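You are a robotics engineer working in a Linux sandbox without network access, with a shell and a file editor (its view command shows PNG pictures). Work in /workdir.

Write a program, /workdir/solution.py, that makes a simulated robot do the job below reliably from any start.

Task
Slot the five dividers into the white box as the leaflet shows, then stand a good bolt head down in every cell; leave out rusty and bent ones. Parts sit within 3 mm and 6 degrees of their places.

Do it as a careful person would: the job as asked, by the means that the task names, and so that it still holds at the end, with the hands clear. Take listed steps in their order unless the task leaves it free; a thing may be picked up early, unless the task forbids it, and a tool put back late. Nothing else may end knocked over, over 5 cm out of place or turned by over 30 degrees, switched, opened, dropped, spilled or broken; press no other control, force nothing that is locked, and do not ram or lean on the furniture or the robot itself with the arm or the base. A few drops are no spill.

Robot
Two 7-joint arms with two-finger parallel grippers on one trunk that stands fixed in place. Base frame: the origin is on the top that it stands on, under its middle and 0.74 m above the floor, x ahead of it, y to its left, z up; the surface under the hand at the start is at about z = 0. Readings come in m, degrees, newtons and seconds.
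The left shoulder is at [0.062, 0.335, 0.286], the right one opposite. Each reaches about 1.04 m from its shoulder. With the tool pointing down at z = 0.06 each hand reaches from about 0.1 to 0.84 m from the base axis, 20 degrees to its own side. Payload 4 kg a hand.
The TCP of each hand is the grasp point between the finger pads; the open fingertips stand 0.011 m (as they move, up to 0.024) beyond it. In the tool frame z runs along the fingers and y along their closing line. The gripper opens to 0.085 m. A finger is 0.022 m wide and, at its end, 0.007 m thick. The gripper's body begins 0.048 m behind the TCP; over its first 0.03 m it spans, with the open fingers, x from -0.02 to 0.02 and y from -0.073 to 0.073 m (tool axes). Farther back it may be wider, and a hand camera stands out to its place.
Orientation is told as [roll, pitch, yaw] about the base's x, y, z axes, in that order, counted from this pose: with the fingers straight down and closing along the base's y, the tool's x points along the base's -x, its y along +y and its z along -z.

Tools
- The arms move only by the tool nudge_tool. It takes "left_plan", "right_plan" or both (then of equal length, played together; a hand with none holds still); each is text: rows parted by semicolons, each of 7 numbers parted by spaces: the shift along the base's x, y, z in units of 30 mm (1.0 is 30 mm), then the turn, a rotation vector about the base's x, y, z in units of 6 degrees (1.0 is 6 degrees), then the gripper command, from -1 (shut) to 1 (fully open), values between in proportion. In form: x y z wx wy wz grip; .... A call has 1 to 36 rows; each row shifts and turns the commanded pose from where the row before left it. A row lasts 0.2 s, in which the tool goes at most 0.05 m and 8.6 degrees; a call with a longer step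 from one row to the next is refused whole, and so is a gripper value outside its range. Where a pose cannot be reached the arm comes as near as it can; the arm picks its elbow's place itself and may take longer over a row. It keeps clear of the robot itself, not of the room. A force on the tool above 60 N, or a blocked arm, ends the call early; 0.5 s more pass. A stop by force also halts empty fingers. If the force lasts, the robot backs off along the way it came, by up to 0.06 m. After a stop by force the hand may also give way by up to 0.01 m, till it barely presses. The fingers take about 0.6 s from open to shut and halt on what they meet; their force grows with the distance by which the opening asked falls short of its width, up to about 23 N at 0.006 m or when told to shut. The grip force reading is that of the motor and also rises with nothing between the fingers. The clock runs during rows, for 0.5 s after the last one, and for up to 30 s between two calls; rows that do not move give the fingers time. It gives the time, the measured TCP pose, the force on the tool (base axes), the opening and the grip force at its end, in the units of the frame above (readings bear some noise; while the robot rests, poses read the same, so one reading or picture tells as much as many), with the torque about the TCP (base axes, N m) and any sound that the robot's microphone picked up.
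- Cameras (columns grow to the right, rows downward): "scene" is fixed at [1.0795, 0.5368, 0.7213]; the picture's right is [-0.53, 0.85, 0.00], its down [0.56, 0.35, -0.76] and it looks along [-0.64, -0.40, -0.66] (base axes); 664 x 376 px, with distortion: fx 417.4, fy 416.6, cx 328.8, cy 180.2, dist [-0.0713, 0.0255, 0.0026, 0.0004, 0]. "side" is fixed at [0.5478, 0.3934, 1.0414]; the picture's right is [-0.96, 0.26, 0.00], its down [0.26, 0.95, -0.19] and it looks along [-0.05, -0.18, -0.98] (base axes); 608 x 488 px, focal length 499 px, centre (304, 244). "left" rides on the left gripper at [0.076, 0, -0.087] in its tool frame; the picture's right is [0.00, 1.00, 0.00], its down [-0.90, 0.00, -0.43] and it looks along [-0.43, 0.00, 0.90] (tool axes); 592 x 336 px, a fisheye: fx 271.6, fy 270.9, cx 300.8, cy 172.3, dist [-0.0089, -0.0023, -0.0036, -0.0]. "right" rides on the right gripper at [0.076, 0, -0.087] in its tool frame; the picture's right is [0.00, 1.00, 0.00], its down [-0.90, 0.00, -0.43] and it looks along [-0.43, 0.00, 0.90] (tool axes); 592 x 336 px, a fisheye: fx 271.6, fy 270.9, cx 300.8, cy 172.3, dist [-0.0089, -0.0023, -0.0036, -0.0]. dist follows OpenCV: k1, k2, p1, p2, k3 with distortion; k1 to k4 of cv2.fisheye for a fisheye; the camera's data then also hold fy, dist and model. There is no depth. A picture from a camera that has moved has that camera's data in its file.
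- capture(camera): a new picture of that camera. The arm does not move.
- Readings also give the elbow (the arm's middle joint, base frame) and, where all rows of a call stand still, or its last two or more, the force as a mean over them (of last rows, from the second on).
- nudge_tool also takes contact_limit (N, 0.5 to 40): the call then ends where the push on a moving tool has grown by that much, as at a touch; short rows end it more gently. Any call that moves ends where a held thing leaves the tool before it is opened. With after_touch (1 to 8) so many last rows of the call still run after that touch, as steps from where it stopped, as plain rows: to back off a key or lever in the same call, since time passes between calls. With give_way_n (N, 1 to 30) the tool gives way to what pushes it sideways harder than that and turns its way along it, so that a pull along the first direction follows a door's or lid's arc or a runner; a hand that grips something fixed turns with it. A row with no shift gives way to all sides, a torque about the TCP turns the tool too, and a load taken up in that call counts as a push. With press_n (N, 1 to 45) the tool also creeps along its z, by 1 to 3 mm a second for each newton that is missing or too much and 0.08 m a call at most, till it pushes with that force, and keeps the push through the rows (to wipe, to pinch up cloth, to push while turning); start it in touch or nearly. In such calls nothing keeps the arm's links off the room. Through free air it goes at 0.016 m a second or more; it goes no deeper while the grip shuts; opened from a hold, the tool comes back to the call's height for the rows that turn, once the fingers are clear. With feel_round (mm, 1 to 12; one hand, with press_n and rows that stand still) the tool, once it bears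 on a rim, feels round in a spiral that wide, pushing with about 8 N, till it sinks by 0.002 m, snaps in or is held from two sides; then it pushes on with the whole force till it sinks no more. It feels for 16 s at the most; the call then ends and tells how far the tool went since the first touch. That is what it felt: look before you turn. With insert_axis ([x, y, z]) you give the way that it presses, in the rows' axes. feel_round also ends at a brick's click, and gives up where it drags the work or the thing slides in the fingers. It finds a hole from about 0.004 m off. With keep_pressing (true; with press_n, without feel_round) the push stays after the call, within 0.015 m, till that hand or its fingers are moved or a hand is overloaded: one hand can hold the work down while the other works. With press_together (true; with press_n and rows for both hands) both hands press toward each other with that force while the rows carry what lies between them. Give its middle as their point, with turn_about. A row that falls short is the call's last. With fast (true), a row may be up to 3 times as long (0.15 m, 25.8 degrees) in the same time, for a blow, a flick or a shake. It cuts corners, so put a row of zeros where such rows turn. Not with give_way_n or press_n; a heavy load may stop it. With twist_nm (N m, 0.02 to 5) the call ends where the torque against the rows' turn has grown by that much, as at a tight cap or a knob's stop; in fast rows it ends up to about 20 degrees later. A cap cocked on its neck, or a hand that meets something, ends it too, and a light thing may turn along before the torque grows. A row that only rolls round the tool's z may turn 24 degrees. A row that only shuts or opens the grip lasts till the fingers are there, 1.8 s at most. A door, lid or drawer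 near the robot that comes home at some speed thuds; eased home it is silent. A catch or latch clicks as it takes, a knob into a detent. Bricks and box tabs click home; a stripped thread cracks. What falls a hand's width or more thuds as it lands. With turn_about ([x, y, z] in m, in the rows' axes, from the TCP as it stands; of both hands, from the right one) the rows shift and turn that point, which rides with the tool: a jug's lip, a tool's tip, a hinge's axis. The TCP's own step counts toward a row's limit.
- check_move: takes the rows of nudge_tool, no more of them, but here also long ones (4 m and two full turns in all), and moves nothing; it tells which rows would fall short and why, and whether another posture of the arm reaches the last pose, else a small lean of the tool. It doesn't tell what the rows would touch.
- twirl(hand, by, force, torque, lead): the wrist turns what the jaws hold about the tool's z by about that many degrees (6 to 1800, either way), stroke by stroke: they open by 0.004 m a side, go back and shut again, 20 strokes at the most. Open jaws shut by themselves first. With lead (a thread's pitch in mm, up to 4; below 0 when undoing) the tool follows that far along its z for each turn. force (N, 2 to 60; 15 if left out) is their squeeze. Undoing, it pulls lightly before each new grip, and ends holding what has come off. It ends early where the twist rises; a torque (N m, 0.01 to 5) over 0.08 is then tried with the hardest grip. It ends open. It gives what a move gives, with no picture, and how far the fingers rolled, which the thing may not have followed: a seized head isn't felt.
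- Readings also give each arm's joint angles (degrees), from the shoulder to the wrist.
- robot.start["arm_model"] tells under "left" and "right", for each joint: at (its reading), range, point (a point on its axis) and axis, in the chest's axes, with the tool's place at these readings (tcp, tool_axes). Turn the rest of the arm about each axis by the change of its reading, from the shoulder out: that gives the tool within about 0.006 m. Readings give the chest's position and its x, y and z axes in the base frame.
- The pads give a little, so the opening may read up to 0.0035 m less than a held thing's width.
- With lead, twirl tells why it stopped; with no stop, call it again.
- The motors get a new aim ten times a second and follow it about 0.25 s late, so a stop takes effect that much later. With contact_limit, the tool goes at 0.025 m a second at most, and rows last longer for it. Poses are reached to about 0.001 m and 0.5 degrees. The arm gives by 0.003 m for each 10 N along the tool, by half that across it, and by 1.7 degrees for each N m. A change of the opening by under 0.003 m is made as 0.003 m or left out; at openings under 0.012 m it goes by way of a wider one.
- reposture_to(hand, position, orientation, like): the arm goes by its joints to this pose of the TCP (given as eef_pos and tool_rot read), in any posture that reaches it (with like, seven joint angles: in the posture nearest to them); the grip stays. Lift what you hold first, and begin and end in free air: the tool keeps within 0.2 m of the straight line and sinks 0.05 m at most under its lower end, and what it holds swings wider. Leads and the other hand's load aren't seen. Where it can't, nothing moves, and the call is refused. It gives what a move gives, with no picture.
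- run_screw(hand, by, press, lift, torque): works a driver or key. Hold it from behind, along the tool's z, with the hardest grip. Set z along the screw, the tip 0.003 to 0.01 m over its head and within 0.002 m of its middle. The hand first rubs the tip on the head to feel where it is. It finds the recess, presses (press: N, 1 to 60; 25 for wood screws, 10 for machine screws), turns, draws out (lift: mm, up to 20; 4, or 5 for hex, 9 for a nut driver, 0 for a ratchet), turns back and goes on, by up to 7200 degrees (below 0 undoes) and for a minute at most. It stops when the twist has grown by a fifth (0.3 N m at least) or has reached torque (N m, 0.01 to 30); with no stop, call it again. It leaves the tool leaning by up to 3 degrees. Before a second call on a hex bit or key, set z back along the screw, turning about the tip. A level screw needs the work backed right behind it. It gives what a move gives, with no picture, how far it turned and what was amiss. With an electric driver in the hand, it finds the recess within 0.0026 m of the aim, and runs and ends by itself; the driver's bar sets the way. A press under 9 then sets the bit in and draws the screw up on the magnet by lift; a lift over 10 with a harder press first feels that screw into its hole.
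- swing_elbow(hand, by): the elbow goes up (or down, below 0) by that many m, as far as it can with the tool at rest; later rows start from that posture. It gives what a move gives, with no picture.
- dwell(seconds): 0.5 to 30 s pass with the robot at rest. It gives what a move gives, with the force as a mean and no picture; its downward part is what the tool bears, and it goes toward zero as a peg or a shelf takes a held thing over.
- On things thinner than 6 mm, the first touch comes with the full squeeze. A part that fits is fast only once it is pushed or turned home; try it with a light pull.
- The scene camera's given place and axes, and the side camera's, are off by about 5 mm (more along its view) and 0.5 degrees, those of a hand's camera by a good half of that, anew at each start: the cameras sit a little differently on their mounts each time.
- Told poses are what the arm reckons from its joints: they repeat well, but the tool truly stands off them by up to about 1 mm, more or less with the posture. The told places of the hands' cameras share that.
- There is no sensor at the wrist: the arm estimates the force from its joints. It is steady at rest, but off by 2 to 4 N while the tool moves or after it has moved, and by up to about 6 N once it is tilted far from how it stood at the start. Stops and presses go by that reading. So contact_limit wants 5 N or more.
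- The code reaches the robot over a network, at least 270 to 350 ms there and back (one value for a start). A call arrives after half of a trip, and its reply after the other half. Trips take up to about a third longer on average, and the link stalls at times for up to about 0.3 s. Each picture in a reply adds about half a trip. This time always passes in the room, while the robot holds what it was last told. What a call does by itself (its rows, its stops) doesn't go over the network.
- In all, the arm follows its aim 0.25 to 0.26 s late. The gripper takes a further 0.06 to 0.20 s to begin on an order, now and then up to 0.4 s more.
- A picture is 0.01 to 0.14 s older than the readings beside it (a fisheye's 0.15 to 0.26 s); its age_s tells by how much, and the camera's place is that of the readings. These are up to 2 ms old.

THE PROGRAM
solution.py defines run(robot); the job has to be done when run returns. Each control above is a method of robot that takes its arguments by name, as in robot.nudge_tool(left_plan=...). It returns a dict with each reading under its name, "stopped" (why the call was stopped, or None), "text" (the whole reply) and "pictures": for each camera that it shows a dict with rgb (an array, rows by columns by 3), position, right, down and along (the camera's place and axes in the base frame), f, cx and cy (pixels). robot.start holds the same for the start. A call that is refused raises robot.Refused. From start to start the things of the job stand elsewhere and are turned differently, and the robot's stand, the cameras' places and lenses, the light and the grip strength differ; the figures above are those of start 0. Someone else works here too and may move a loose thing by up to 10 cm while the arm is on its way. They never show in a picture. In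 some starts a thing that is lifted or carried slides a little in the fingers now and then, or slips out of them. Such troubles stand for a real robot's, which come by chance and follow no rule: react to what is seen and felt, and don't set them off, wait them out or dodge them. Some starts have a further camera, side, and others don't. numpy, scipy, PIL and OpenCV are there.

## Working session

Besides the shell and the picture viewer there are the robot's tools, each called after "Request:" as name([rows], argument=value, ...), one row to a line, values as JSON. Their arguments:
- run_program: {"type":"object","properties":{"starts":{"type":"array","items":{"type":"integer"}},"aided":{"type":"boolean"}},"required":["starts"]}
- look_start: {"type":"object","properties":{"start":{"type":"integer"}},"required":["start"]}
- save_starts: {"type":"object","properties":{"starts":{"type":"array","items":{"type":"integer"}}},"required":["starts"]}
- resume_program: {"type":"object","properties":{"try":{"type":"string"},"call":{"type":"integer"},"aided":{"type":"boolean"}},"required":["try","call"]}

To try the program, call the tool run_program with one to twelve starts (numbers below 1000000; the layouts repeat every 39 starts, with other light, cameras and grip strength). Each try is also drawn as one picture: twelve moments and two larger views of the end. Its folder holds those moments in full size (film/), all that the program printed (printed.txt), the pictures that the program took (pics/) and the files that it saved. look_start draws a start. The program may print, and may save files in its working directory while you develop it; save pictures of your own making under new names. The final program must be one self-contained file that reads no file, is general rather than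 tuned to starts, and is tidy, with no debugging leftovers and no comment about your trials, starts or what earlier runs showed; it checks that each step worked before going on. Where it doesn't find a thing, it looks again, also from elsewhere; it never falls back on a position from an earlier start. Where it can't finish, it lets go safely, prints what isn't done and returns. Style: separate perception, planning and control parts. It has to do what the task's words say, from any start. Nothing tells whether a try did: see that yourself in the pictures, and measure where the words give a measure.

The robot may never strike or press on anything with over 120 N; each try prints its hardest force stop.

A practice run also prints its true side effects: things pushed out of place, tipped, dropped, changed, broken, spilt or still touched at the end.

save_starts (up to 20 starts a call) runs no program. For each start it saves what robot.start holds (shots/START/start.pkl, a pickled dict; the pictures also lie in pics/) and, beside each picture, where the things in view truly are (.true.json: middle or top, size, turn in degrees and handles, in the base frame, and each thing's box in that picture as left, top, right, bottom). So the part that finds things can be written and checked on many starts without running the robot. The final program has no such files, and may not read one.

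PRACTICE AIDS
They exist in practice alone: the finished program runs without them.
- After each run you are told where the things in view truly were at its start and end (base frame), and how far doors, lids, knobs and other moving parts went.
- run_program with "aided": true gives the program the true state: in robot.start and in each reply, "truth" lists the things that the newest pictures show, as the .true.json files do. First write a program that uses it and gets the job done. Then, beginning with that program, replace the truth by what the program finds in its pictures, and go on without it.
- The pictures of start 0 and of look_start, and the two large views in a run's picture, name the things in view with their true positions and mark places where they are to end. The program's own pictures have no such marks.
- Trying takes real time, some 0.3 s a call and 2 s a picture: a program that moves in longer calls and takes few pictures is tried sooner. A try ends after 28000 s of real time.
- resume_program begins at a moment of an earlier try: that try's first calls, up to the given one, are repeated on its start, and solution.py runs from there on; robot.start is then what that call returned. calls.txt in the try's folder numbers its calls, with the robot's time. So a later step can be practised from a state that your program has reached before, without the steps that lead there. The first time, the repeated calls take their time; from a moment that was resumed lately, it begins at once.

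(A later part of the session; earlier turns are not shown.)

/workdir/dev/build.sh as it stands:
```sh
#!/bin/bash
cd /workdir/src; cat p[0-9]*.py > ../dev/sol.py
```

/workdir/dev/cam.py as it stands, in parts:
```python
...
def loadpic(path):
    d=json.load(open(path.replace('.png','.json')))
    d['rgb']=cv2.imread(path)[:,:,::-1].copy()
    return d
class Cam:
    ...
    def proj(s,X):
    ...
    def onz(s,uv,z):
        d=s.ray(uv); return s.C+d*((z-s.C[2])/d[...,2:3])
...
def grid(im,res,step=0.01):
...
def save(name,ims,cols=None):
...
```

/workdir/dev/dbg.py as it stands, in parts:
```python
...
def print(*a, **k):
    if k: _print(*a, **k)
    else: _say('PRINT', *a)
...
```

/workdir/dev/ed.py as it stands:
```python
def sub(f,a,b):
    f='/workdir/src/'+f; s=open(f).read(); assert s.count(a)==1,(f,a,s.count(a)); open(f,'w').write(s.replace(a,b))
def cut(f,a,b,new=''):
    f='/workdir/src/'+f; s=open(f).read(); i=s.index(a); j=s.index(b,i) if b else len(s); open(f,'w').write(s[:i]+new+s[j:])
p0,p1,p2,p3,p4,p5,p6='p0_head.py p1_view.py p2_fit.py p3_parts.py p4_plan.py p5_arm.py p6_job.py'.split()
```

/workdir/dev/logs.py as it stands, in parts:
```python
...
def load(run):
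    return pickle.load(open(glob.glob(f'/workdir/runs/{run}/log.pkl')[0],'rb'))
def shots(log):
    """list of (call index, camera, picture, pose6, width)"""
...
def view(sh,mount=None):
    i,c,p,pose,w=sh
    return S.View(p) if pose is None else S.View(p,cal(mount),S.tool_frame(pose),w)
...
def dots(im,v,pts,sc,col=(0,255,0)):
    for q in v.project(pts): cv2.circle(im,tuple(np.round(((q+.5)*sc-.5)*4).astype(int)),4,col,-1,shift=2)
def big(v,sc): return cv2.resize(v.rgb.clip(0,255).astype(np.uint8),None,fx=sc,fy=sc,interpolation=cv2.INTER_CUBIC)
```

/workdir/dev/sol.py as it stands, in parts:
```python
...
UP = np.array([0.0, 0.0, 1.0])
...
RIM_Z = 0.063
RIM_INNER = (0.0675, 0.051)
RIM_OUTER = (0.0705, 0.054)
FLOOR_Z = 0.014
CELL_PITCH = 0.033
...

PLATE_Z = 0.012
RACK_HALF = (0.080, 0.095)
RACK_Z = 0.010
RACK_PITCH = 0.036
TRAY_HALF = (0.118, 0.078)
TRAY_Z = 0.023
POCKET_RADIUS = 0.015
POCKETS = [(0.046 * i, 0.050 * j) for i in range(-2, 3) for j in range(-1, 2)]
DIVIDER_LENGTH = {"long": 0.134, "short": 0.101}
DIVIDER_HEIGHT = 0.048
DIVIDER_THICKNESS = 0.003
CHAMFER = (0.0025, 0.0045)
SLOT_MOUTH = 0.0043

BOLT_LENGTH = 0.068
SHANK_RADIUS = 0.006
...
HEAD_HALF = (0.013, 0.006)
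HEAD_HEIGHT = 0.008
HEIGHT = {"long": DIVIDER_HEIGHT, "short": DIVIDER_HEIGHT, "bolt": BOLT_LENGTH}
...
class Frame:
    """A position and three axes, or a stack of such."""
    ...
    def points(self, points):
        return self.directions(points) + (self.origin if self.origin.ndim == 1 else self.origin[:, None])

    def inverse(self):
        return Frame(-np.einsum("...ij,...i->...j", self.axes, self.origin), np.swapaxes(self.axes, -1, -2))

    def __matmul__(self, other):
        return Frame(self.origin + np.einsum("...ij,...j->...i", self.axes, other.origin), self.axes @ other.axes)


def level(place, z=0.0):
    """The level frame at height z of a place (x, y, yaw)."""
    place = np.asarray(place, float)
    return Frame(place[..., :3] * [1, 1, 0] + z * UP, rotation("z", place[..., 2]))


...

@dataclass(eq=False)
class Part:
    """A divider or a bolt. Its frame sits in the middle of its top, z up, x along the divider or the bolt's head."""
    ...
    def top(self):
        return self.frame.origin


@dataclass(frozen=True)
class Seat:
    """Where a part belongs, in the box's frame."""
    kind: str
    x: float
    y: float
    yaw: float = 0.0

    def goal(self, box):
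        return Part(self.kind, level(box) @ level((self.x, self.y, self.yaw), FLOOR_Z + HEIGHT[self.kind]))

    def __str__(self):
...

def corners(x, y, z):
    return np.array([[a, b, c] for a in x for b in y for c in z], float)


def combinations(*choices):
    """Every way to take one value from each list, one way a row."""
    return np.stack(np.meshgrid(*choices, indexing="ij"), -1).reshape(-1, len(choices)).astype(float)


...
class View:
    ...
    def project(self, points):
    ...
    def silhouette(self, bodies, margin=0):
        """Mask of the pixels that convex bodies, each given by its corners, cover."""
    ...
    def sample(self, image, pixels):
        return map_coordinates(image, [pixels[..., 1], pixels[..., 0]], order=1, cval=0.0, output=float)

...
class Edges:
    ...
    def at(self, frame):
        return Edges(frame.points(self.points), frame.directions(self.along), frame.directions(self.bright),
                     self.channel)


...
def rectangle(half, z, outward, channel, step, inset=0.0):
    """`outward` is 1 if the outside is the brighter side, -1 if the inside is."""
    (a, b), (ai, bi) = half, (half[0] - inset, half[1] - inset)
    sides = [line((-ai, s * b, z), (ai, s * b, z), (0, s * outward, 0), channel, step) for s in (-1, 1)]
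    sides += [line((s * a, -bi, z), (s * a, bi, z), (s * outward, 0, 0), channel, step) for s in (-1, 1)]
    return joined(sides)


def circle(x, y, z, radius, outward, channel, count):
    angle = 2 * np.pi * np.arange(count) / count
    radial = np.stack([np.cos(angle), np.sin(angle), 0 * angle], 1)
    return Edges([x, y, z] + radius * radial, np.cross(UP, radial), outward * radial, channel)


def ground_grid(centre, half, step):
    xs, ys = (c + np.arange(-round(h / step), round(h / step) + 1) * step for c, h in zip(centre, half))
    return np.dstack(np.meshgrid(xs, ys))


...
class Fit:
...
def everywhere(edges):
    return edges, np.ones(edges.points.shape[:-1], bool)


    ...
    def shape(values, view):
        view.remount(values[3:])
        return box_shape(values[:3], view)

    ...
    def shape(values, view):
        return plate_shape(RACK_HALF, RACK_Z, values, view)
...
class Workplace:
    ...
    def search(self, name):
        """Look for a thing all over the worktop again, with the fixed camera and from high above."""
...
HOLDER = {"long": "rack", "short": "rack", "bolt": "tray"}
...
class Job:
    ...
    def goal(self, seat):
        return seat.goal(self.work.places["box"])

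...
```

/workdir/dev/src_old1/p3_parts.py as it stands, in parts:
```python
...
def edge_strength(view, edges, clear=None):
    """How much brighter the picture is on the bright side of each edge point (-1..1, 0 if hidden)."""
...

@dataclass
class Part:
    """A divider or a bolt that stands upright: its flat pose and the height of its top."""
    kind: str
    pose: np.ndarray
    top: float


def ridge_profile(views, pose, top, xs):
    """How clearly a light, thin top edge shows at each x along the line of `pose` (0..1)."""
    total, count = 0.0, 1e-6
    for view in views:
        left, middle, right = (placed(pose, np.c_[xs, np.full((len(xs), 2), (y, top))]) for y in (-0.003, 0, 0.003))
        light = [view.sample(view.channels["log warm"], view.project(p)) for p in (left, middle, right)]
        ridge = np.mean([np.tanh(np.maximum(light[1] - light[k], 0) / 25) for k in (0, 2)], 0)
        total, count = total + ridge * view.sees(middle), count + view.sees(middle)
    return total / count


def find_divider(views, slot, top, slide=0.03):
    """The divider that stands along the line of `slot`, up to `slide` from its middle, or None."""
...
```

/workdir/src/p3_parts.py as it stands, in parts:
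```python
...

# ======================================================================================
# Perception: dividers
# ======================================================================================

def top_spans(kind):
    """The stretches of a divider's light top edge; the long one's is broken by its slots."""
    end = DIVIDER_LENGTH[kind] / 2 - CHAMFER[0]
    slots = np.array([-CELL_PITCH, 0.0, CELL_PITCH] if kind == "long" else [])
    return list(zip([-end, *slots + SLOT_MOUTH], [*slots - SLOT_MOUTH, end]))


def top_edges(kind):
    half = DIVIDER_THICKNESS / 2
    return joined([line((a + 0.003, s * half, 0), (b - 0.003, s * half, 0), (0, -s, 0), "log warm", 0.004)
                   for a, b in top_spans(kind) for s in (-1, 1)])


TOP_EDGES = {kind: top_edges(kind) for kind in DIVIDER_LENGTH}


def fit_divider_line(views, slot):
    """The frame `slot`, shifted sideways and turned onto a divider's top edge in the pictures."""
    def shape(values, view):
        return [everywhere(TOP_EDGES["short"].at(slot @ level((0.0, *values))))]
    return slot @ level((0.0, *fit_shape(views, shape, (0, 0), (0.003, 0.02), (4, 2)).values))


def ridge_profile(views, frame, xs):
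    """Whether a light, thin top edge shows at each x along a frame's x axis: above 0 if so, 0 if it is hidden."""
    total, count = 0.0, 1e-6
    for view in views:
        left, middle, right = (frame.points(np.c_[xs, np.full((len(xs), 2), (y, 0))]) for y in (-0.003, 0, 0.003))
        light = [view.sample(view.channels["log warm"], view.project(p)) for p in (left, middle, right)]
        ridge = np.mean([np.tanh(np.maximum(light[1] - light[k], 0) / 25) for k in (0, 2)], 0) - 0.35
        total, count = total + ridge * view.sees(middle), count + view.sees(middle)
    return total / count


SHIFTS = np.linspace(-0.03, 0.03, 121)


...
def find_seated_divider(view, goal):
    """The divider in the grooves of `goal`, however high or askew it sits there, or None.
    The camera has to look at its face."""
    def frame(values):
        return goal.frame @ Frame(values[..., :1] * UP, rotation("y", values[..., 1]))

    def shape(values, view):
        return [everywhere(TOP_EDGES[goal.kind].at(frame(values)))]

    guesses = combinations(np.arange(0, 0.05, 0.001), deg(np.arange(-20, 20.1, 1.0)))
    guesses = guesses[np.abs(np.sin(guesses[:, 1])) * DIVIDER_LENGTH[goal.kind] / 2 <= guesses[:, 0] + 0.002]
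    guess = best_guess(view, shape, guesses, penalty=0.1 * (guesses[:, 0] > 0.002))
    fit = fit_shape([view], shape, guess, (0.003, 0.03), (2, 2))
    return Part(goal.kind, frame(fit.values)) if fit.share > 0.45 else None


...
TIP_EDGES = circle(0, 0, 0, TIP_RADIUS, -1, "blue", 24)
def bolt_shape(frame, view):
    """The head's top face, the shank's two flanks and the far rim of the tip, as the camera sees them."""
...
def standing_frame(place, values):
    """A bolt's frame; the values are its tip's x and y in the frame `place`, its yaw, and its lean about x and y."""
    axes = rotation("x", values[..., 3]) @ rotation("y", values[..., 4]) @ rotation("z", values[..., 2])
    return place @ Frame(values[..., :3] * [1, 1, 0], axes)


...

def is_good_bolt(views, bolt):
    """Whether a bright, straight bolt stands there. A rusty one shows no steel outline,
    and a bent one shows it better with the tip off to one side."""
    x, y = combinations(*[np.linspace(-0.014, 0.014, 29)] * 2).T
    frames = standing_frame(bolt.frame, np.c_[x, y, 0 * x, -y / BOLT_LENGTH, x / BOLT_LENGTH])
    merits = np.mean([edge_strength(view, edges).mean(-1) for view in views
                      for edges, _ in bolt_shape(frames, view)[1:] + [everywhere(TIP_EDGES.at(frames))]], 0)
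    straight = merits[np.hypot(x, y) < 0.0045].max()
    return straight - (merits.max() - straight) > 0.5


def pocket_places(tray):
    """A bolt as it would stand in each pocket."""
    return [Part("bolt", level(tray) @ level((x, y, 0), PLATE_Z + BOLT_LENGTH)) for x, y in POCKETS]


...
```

```bash
cd /workdir/dev; cat > t36.py <<'E'
from ev import *
L=load('009_start2'); m=L[0][2]['arm_model']
for h in m:
    print(h,{k:v for k,v in m[h].items() if k not in('point','axis') or h=='right'})
def cals(run,sh): return {sh[c][1]:o[1] for n,c,a,o in pickle.load(open(f'/workdir/runs/{run}/ev.pkl','rb')) if n=='calibrate_camera'}
ims=[]
run='009_start5'; sh={s[0]:s for s in shots(load(run))}; C=cals(run,sh)
box=[0.5257, 0.1689, 0.0009]; rack=[0.7228, 0.1672, -0.0335]
def top(v,place,z,half):
    g=S.ground_grid((0,0),half,0.0003)[::-1]; P=S.level(place).points(np.dstack([g,np.full(g.shape[:2],z)]).reshape(-1,3))
    px=v.project(P).reshape(*g.shape).astype(np.float32)
    from cam import grid
    return grid(cv2.remap(v.rgb,px[...,0],px[...,1],cv2.INTER_CUBIC).clip(0,255).astype(np.uint8),0.0003)
run2='009_start2'; sh2={s[0]:s for s in shots(load(run2))}; C2=cals(run2,sh2)
for k in (95,97):
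    ims.append(top(view(sh2[k],C2['left']),[0.7424,0.164,0.0345],0.0255,(0.11,0.11)))
for k,z in ((95,0.008),(97,0.008)):
    ims.append(top(view(sh2[k],C2['left']),[0.5249,0.1686,3.1475],z,(0.11,0.11)))
save('a.png',ims,2)
E
python3 t36.py
```

```text
left {'at': [9.38, 16.8, 46.38, 84.83, -12.1, 83.43, -142.81], 'range': [[-175.0, 175.0], [-126.0, 126.0], [-175.0, 175.0], [2.0, 145.0], [-175.0, 175.0], [-117.0, 117.0], [-175.0, 175.0]], 'slides': [False, False, False, False, False, False, False], 'tcp': [0.4388, 0.5006, 0.0553], 'tool_axes': [[-1.0, 0.0009, -0.0012], [0.0009, 1.0, 0.002], [0.0012, 0.002, -1.0]]}
right {'at': [40.87, 19.38, -4.33, 87.29, 1.51, 73.37, 134.56], 'range': [[-175.0, 175.0], [-126.0, 126.0], [-175.0, 175.0], [2.0, 145.0], [-175.0, 175.0], [-117.0, 117.0], [-175.0, 175.0]], 'point': [[0.06, -0.33, -0.1283], [0.0635, -0.3341, 0.0], [0.1205, -0.2932, 0.1985], [0.1688, -0.243, 0.3971], [0.3045, -0.0963, 0.3377], [0.3757, -0.0239, 0.3074], [0.3756, -0.0238, 0.1399]], 'axis': [[0.0, 0.0, 1.0], [-0.6544, 0.7562, 0.0], [-0.2509, -0.2172, -0.9433], [-0.7064, 0.7073, 0.0251], [-0.6729, -0.6822, 0.286], [-0.712, 0.7022, -0.0002], [-0.0003, 0.0001, 1.0]], 'slides': [False, False, False, False, False, False, False], 'tcp': [0.3756, -0.0238, -0.0021], 'tool_axes': [[-1.0, 0.0008, -0.0003], [0.0008, 1.0, -0.0001], [0.0003, -0.0001, -1.0]]}
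```

View /workdir/view/a.png

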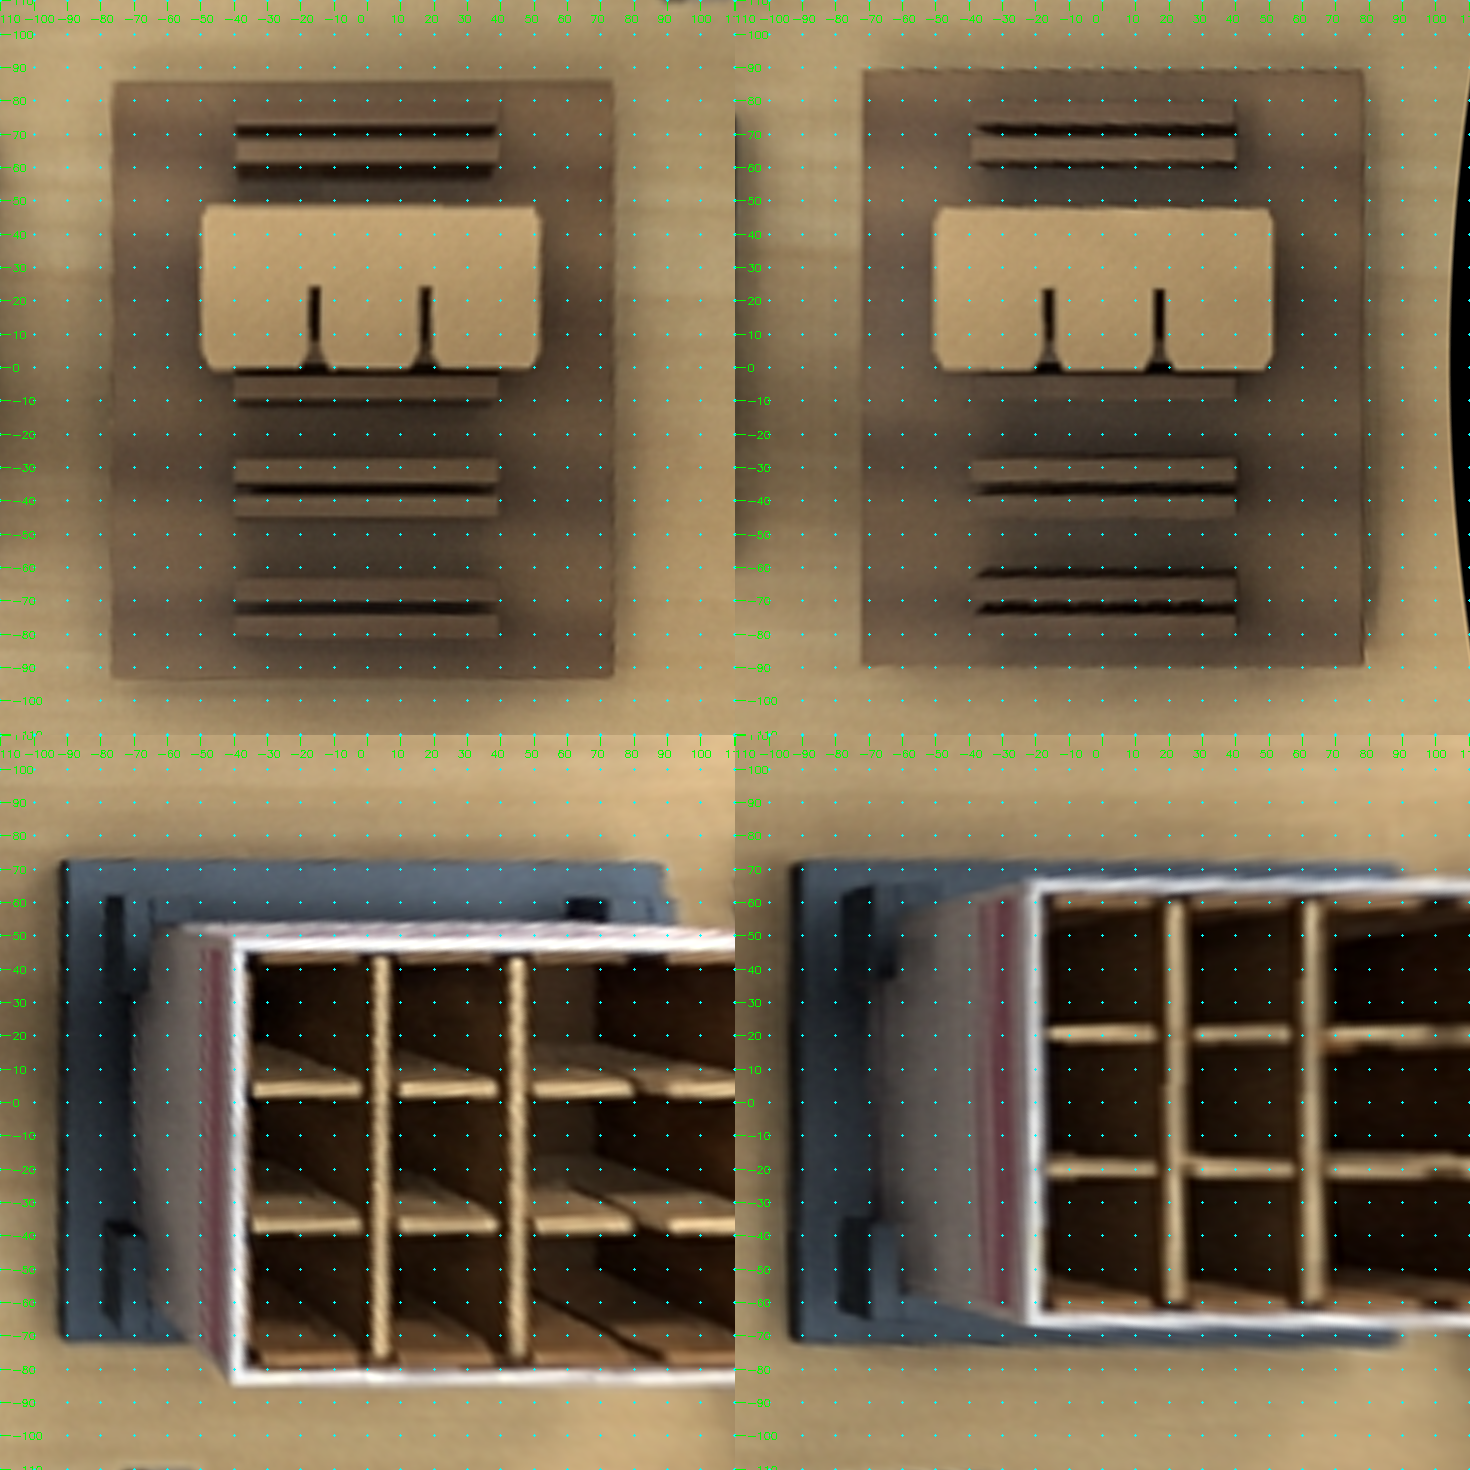

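```bash
cd /workdir; python3 - <<'E'
import json
t=json.load(open('shots/0/pics/000_scene.true.json'))
print([k for k in t]); print(t['things'][0]); print(t['things'][6]); print(len(t['things']))
E
sed -n 1,3p runs/009_start2/calls.txt; grep -c . runs/009_start2/calls.txt
```

```text
['time_s', 'things']
{'name': 'short divider', 'centre': [0.758, 0.243, 0.036], 'size': [0.101, 0.003, 0.048], 'yaw': 179.0, 'tilt': 0, 'foot_top_z': [0.012, 0.06], 'box': [273, 279, 309, 333]}
{'name': 'bright long bolt', 'centre': [0.28, 0.22, 0.046], 'size': [0.026, 0.012, 0.068], 'yaw': 162.0, 'tilt': 0, 'foot_top_z': [0.012, 0.08], 'box': [388, 149, 398, 172]}
16
1 5.3 s nudge_tool
2 13.5 s reposture_to
3 15.5 s nudge_tool
110
```

```bash
cd /workdir/dev; python3 - <<'E'
from ed import *
sub(p0,'''PLATE_Z = 0.012
''','''NEST_HALF = (0.090, 0.072)
NEST_Z = 0.010

PLATE_Z = 0.012
''')
sub(p0,'RACK_PITCH = 0.036\n','RACK_PITCH = 0.036\nRAILS_HALF = (0.040, 0.009)\nRAILS_Z = 0.0255\n')
sub(p0,'SLOT_MOUTH = 0.0043\n','SLOT_MOUTH = 0.0043\nSLOTS = {"long": CELL_PITCH * np.array([-1.0, 0.0, 1.0]), "short": CELL_PITCH * np.array([-0.5, 0.5])}\n')
sub(p0,'''    def __matmul__''','''    def __getitem__(self, index):
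        return Frame(self.origin[index], self.axes[index])

    def __matmul__''')
sub(p0,'''@dataclass(eq=False)
class Part:''','''@dataclass
class Block:
    """A solid that reaches `half` to either side along its frame's x and y, and `height` down from it."""
    frame: Frame
    half: tuple
    height: float

    @property
    def outline(self):
        x, y = (np.linspace(-h, h, 5) for h in self.half)
        return self.frame.points(combinations(x, y, (0, -self.height)))

    def distance(self, points):
        """Roughly how far points lie outside the block; below 0 inside it."""
        x, y, z = np.moveaxis(self.frame.inverse().points(points), -1, 0)
        return np.max([np.abs(x) - self.half[0], np.abs(y) - self.half[1], z, -self.height - z], 0)


@dataclass(eq=False)
class Part:''')
sub(p0,'''        return self.frame.origin

''','''        return self.frame.origin

    @property
    def middle(self):
        return self.frame.points(-HEIGHT[self.kind] / 2 * UP)

    @property
    def blocks(self):
        if self.kind != "bolt":
            return [Block(self.frame, (DIVIDER_LENGTH[self.kind] / 2, DIVIDER_THICKNESS / 2), DIVIDER_HEIGHT)]
        head = self.frame @ level((0, 0, 0), HEAD_HEIGHT - BOLT_LENGTH)
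        return [Block(self.frame, (SHANK_RADIUS,) * 2, BOLT_LENGTH), Block(head, (HEAD_HALF[0],) * 2, HEAD_HEIGHT)]

''')
cut(p0,'def corners','def combinations','''def fixtures(places):
    """The table and the low plates on it; and the box's walls."""
    def block(name, half, z, x=0.0, y=0.0):
        return Block(level(places[name]) @ level((x, y, 0), z), half, z)

    (a, b), wall = RIM_OUTER, (RIM_OUTER[0] - RIM_INNER[0]) / 2
    plates = [block("box", NEST_HALF, NEST_Z), block("box", RIM_OUTER, FLOOR_Z),
              block("tray", TRAY_HALF, TRAY_Z), block("rack", RACK_HALF, RACK_Z)]
    plates += [block("rack", RAILS_HALF, RAILS_Z, y=RACK_PITCH * j) for j in range(-2, 3)]
    walls = [block("box", (a, wall), RIM_Z, y=s * (b - wall)) for s in (-1, 1)]
    walls += [block("box", (wall, b), RIM_Z, x=s * (a - wall)) for s in (-1, 1)]
    return plates, walls


''')
import re,glob
for f in glob.glob('/workdir/src/p*.py'):
    s=open(f).read(); open(f,'w').write(re.sub(r'\bcorners\(','combinations(',s))
cut(p3,'def is_good_bolt','def pocket_places','''def judge_bolt(views, bolt):
    """The bolt at this place as it really stands, and whether it is a good one. A rusty one shows
    no steel outline, and a bent one shows it best with its tip off to one side."""
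    x, y = combinations(*[np.linspace(-0.014, 0.014, 29)] * 2).T
    frames = standing_frame(bolt.frame, np.c_[x, y, 0 * x, -y / BOLT_LENGTH, x / BOLT_LENGTH])
    merits = np.mean([edge_strength(view, edges).mean(-1) for view in views
                      for edges, _ in bolt_shape(frames, view)[1:] + [everywhere(TIP_EDGES.at(frames))]], 0)
    straight, best = merits[np.hypot(x, y) < 0.0045].max(), merits.max()
    if straight - (best - straight) > 0.5:
        return bolt, True
    return (Part("bolt", frames[merits.argmax()]) if best > 0.5 else bolt), False


''')
open('/workdir/src/p3b_stray.py','w').write('''# ======================================================================================
# Perception: a part that has fallen and lies anyhow
# ======================================================================================

def stencil(kind):
    """Points just inside a part and points just outside it, counted from its middle."""
    if kind == "bolt":
        def rings(radius, heights, count=6):
            return np.vstack([circle(0, 0, z, radius, 1, "", count).points for z in heights])

        x, y, foot = *HEAD_HALF, -BOLT_LENGTH
        inside = [rings(SHANK_RADIUS - 0.0012, np.linspace(-0.002, foot + 0.012, 9)),
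                  combinations([1e-3 - x, 4e-3 - x, x - 4e-3, x - 1e-3], [1e-3 - y, y - 1e-3], foot + np.r_[1, 4, 7] / 1e3)]
        outside = [rings(SHANK_RADIUS + 0.002, np.linspace(-0.002, foot + 0.012, 9)), rings(0.003, [0.002]),
                   combinations([-x - 0.002, x + 0.002], [-y / 2, y / 2], [foot + 0.004]),
                   combinations([2e-3 - x, 0, x - 2e-3], [-y / 2, y / 2], [foot - 0.002]),
                   combinations([2e-3 - x, x - 2e-3], [-y - 0.002, y + 0.002], foot + np.r_[2, 6] / 1e3)]
    else:
        def border(grown):
            half = (DIVIDER_LENGTH[kind] / 2 + grown, DIVIDER_HEIGHT / 2 + grown)
            points = rectangle(half, 0.0, 1, "", 0.008, 0.005).points[:, [0, 2, 1]]
            return points[np.abs(points[:, :1] - SLOTS[kind]).min(1) > 0.004] - DIVIDER_HEIGHT / 2 * UP

        slots = np.linspace(0.003, 0.021, 4) * (1 if kind == "long" else -1)
        inside = [border(-0.0015), border(-0.008), combinations(SLOTS[kind], [0], -slots - DIVIDER_HEIGHT / 2)]
        outside = [border(0.0015), combinations(SLOTS[kind], [0], slots - DIVIDER_HEIGHT / 2)]
    return [np.vstack(points) + HEIGHT[kind] / 2 * UP for points in (inside, outside)]


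def likeness(view, kind, plates, upright):
    """For each pixel, how much it looks like a part of this kind (-1..1). It is 0 where the pixel can't tell:
    at the `upright` things, which hide a part or look like one, and for a divider on the table of the same colour."""
    red, green, blue = np.moveaxis(cv2.GaussianBlur(view.rgb, (0, 0), 0.6), 2, 0)
    if kind == "bolt":
        votes = np.clip(np.minimum(blue - 0.55 * red - 26, 1.2 * red + 10 - blue) / 10, -1, 1)
    else:
        votes = np.clip(np.minimum((green - 115) / 15, (green - blue - 25) / 8), -1, 1)
        on_plates = view.silhouette([block.outline for block in plates], 0)
        votes = np.minimum(votes, cv2.erode(on_plates.astype(np.uint8), np.ones((5, 5))))
    return votes * (view.clear & ~view.silhouette([block.outline for block in upright], 2))


def find_stray(views, kind, plates, upright, centre, half, step):
    """The pose, in a region of the table, in which a part fits all the views best, and how well it does (up to 1).
    The views vote on a grid of points in space; random poses are then bred on those votes."""
    low = np.r_[np.subtract(centre[:2], half), -0.006]
    axes = [np.arange(start, end, step) for start, end in zip(low, np.r_[np.add(centre[:2], half), 0.11])]
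    grid = combinations(*axes)
    votes = np.mean([view.sample(likeness(view, kind, plates, upright), view.project(grid)) for view in views], 0)
    room = np.min([grid[:, 2]] + [block.distance(grid) for block in plates + upright], 0)
    volume = np.where(room < -0.002, np.minimum(votes, 0) - 0.3, votes).reshape([len(axis) for axis in axes])
    inside, outside = stencil(kind)

    def merits(frames):
        inner, outer = (map_coordinates(volume, np.moveaxis(frames.points(points) - low, -1, 0) / step, order=1)
                        for points in (inside, outside))
        return inner.mean(-1) - 0.5 * outer.mean(-1)

    random = np.random.default_rng(0)
    weights = np.maximum(volume.ravel(), 0) ** 4 + 1e-12
    frames = Frame(grid[random.choice(len(grid), 30000, p=weights / weights.sum())],
                   Rotation.random(30000, random).as_matrix())
    flips = Rotation.from_rotvec(np.pi * np.vstack([np.zeros((9, 3)), np.eye(3)])).as_matrix()
    for size, parents in zip(np.geomspace(1, 0.03, 16), np.geomspace(1000, 10, 16).astype(int)):
        best = np.argsort(-merits(frames))[:parents]
        change = random.normal(size=(6000, 6)) * size * (np.arange(6000)[:, None] >= parents)
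        turns = Rotation.from_rotvec(change[:, 3:] * [0.3, 0.3, 0.5]).as_matrix()
        turns[parents:] = turns[parents:] @ random.choice(flips, 6000 - parents)
        frames = frames[np.resize(best, 6000)] @ Frame(0.008 * change[:, :3], turns)
    final = merits(frames)
    return Part(kind, frames[final.argmax()] @ level((0, 0, 0), HEIGHT[kind] / 2)), float(final.max())


''')
E
mv ../src/p3_parts.py ../src/p3a_parts.py; sed -i 's/p3_parts/p3a_parts/' ed.py; echo "p3b='p3b_stray.py'" >> ed.py; ./build.sh
cat > t37.py <<'E'
from ev import *
import re,time,sys
def cals(run,sh): return {sh[c][1]:o[1] for n,c,a,o in pickle.load(open(f'/workdir/runs/{run}/ev.pkl','rb')) if n=='calibrate_camera'}
ims=[]
for run,nseat in [('009_start2',[0,1,2,3]),('009_start5',range(17)),('009_start12',range(17)),('009_start21',range(17))]:
    sl=shots(load(run)); sh={s[0]:s for s in sl}; C=cals(run,sh)
    m=re.search(r'STRAY (\w+) (.*)',open(f'/workdir/runs/{run}/log.txt').read()); kind=m[1]; places=eval(m[2])
    vs=[view(s,C[s[1]]) for s in sl[-8:]]
    plates,walls=S.fixtures(places); seats=S.DIVIDER_SEATS+S.BOLT_SEATS
    parts=[seats[i].goal(places['box']) for i in nseat]
    if kind=='bolt':
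        J=[S.judge_bolt(vs[:2],b) for b in S.pocket_places(places['tray'])]
        parts+=[b for (b,g),p in zip(J,S.pocket_places(places['tray'])) if b is not p and np.linalg.norm(b.top-p.top)>0.009][:1]
    up=walls+[b for p in parts for b in p.blocks]
    hold=np.array(places[S.HOLDER[kind]]); box=np.array(places['box']); c=(hold+box)/2; half=np.abs(hold-box)[:2]/2+0.17
    for rep in range(2):
        t=time.time(); p,q=S.find_stray(vs,kind,plates,up,c,half,0.003); t1=time.time()
        p2,q2=S.find_stray(vs,kind,plates,up,p.middle,(0.07,0.07),0.0015)
        print(run,p.middle*1e3,'%.2f'%q,p2.middle*1e3,'%.2f'%q2,np.degrees(np.arcsin(p2.frame.axes[2])),'%.1f %.1f s'%(t1-t,time.time()-t1))
        for v in (vs[1],vs[4]):
            im=big(v,3); dots(im,v,p2.frame.points(S.stencil(kind)[0]-S.HEIGHT[kind]/2*S.UP),3,(255,0,0)); cc=((v.project(p2.middle)+.5)*3).astype(int).clip(0,[1700,1000])
            lk=cv2.resize((S.likeness(v,kind,plates,up)*127+128).astype(np.uint8),None,fx=3,fy=3); 
            for a in (im,np.dstack([lk]*3)): ims.append(cv2.copyMakeBorder(a,170,170,170,170,0)[cc[1]:cc[1]+340,cc[0]:cc[0]+340])
        up=up+p2.blocks
        if run!='009_start12': break
save('a.png',ims,4)
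E
python3 t37.py
```

```text
009_start2 [742.9 187.5  28.1] 0.89 [742.1 187.9  26.9] 1.01 [ -0.1 -89.9  -0.1] 1.7 1.7 s
009_start5 [427.9 168.1  33.7] 0.47 [429.4 168.2  36.6] 0.53 [-37.   -5.1  52.5] 3.0 2.5 s
009_start12 [350.2 181.3  62.9] 0.54 [350.5 181.6  61.6] 0.63 [ 0.4  0.1 89.6] 2.9 2.4 s
009_start12 [139.5 134.6  19.1] 0.38 [130.4 135.1  19.3] 0.44 [-49.6  20.1 -33.3] 2.8 2.6 s
009_start21 [541.  249.2  32.8] 0.57 [541.  249.4  32.7] 0.67 [-53.2  36.5  -4. ] 3.1 2.6 s
```

View /workdir/view/a.png

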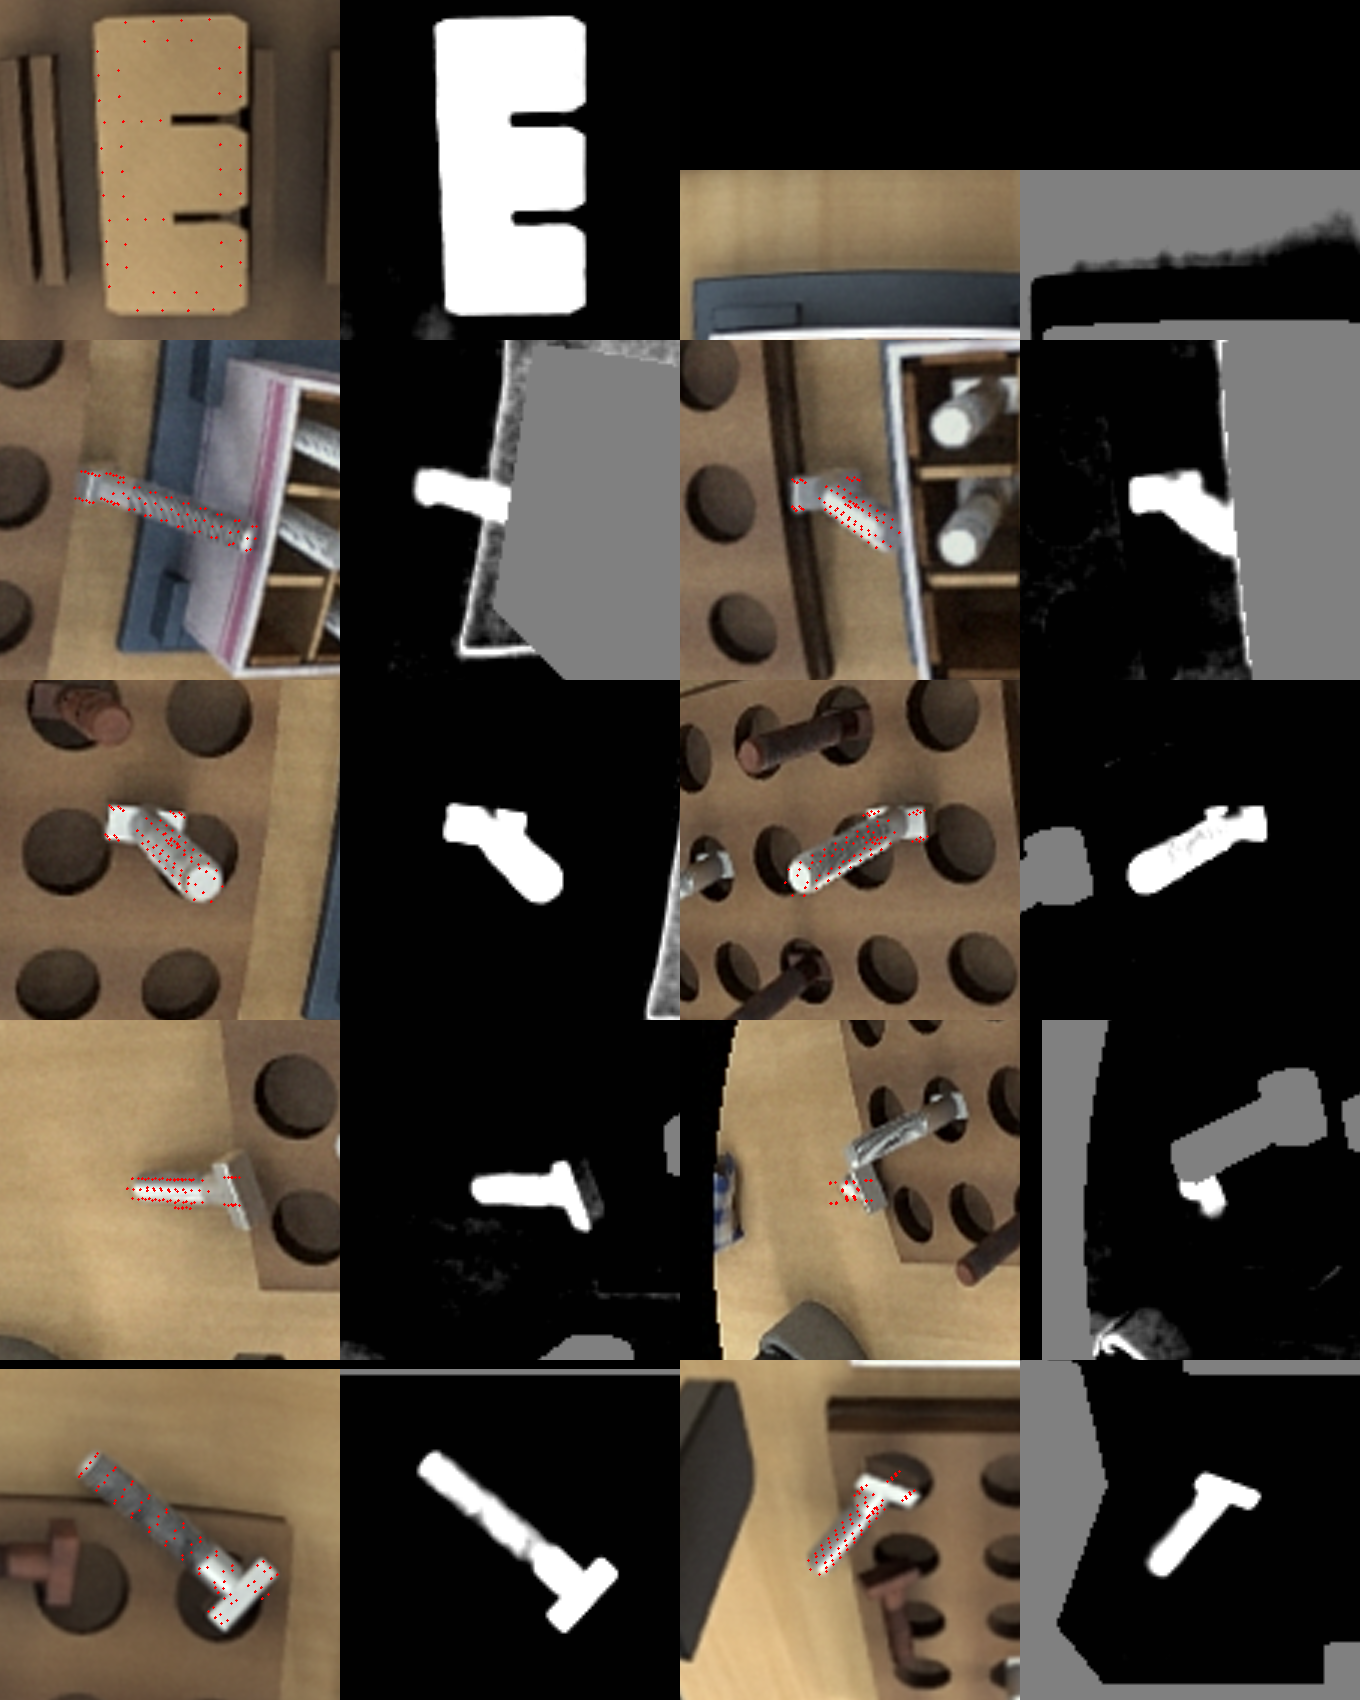

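```bash
cd /workdir/dev; python3 - <<'E'
from cam import *
import glob
for s in (0,1,10,11):
    d=pickle.load(open(f'/workdir/shots/{s}/start.pkl','rb')); print(s,[k for k in d['pictures']], d['chest position'])
c=Cam(loadpic('/workdir/start0/pics/000_scene.png'))
print(c.onz(np.array([[369,100.],[352,100],[386,100]]),0.02), c.onz(np.array([[278,88.]]),0.0))
im=c.rgb.copy()
for z in np.arange(0,0.5,0.05):
    for x,y in [(0,0),(0.06,0)]:
        u=c.proj(np.array([x,y,z])); cv2.circle(im,tuple(u.astype(int)),1,(255,0,0) if x else (0,255,0),-1)
c2=Cam(loadpic('/workdir/start0/pics/000_side.png'))
save('a.png',[cv2.resize(im[:250,100:500],None,fx=2,fy=2),c2.rgb])
E
```

```text
0 ['scene', 'right', 'left', 'side'] [-0.0001, -0.0, 0.2859]
1 ['scene', 'right', 'left', 'side'] [0.0, -0.0001, 0.2857]
10 ['scene', 'right', 'left', 'side'] [-0.0001, -0.0, 0.2859]
11 ['scene', 'right', 'left', 'side'] [-0.0002, -0.0001, 0.2857]
[[-0.01952951  0.00481629  0.02      ]
 [ 0.01060744 -0.04277222  0.02      ]
 [-0.04985226  0.05242782  0.02      ]] [[ 0.04594151 -0.32506029  0.        ]]
```

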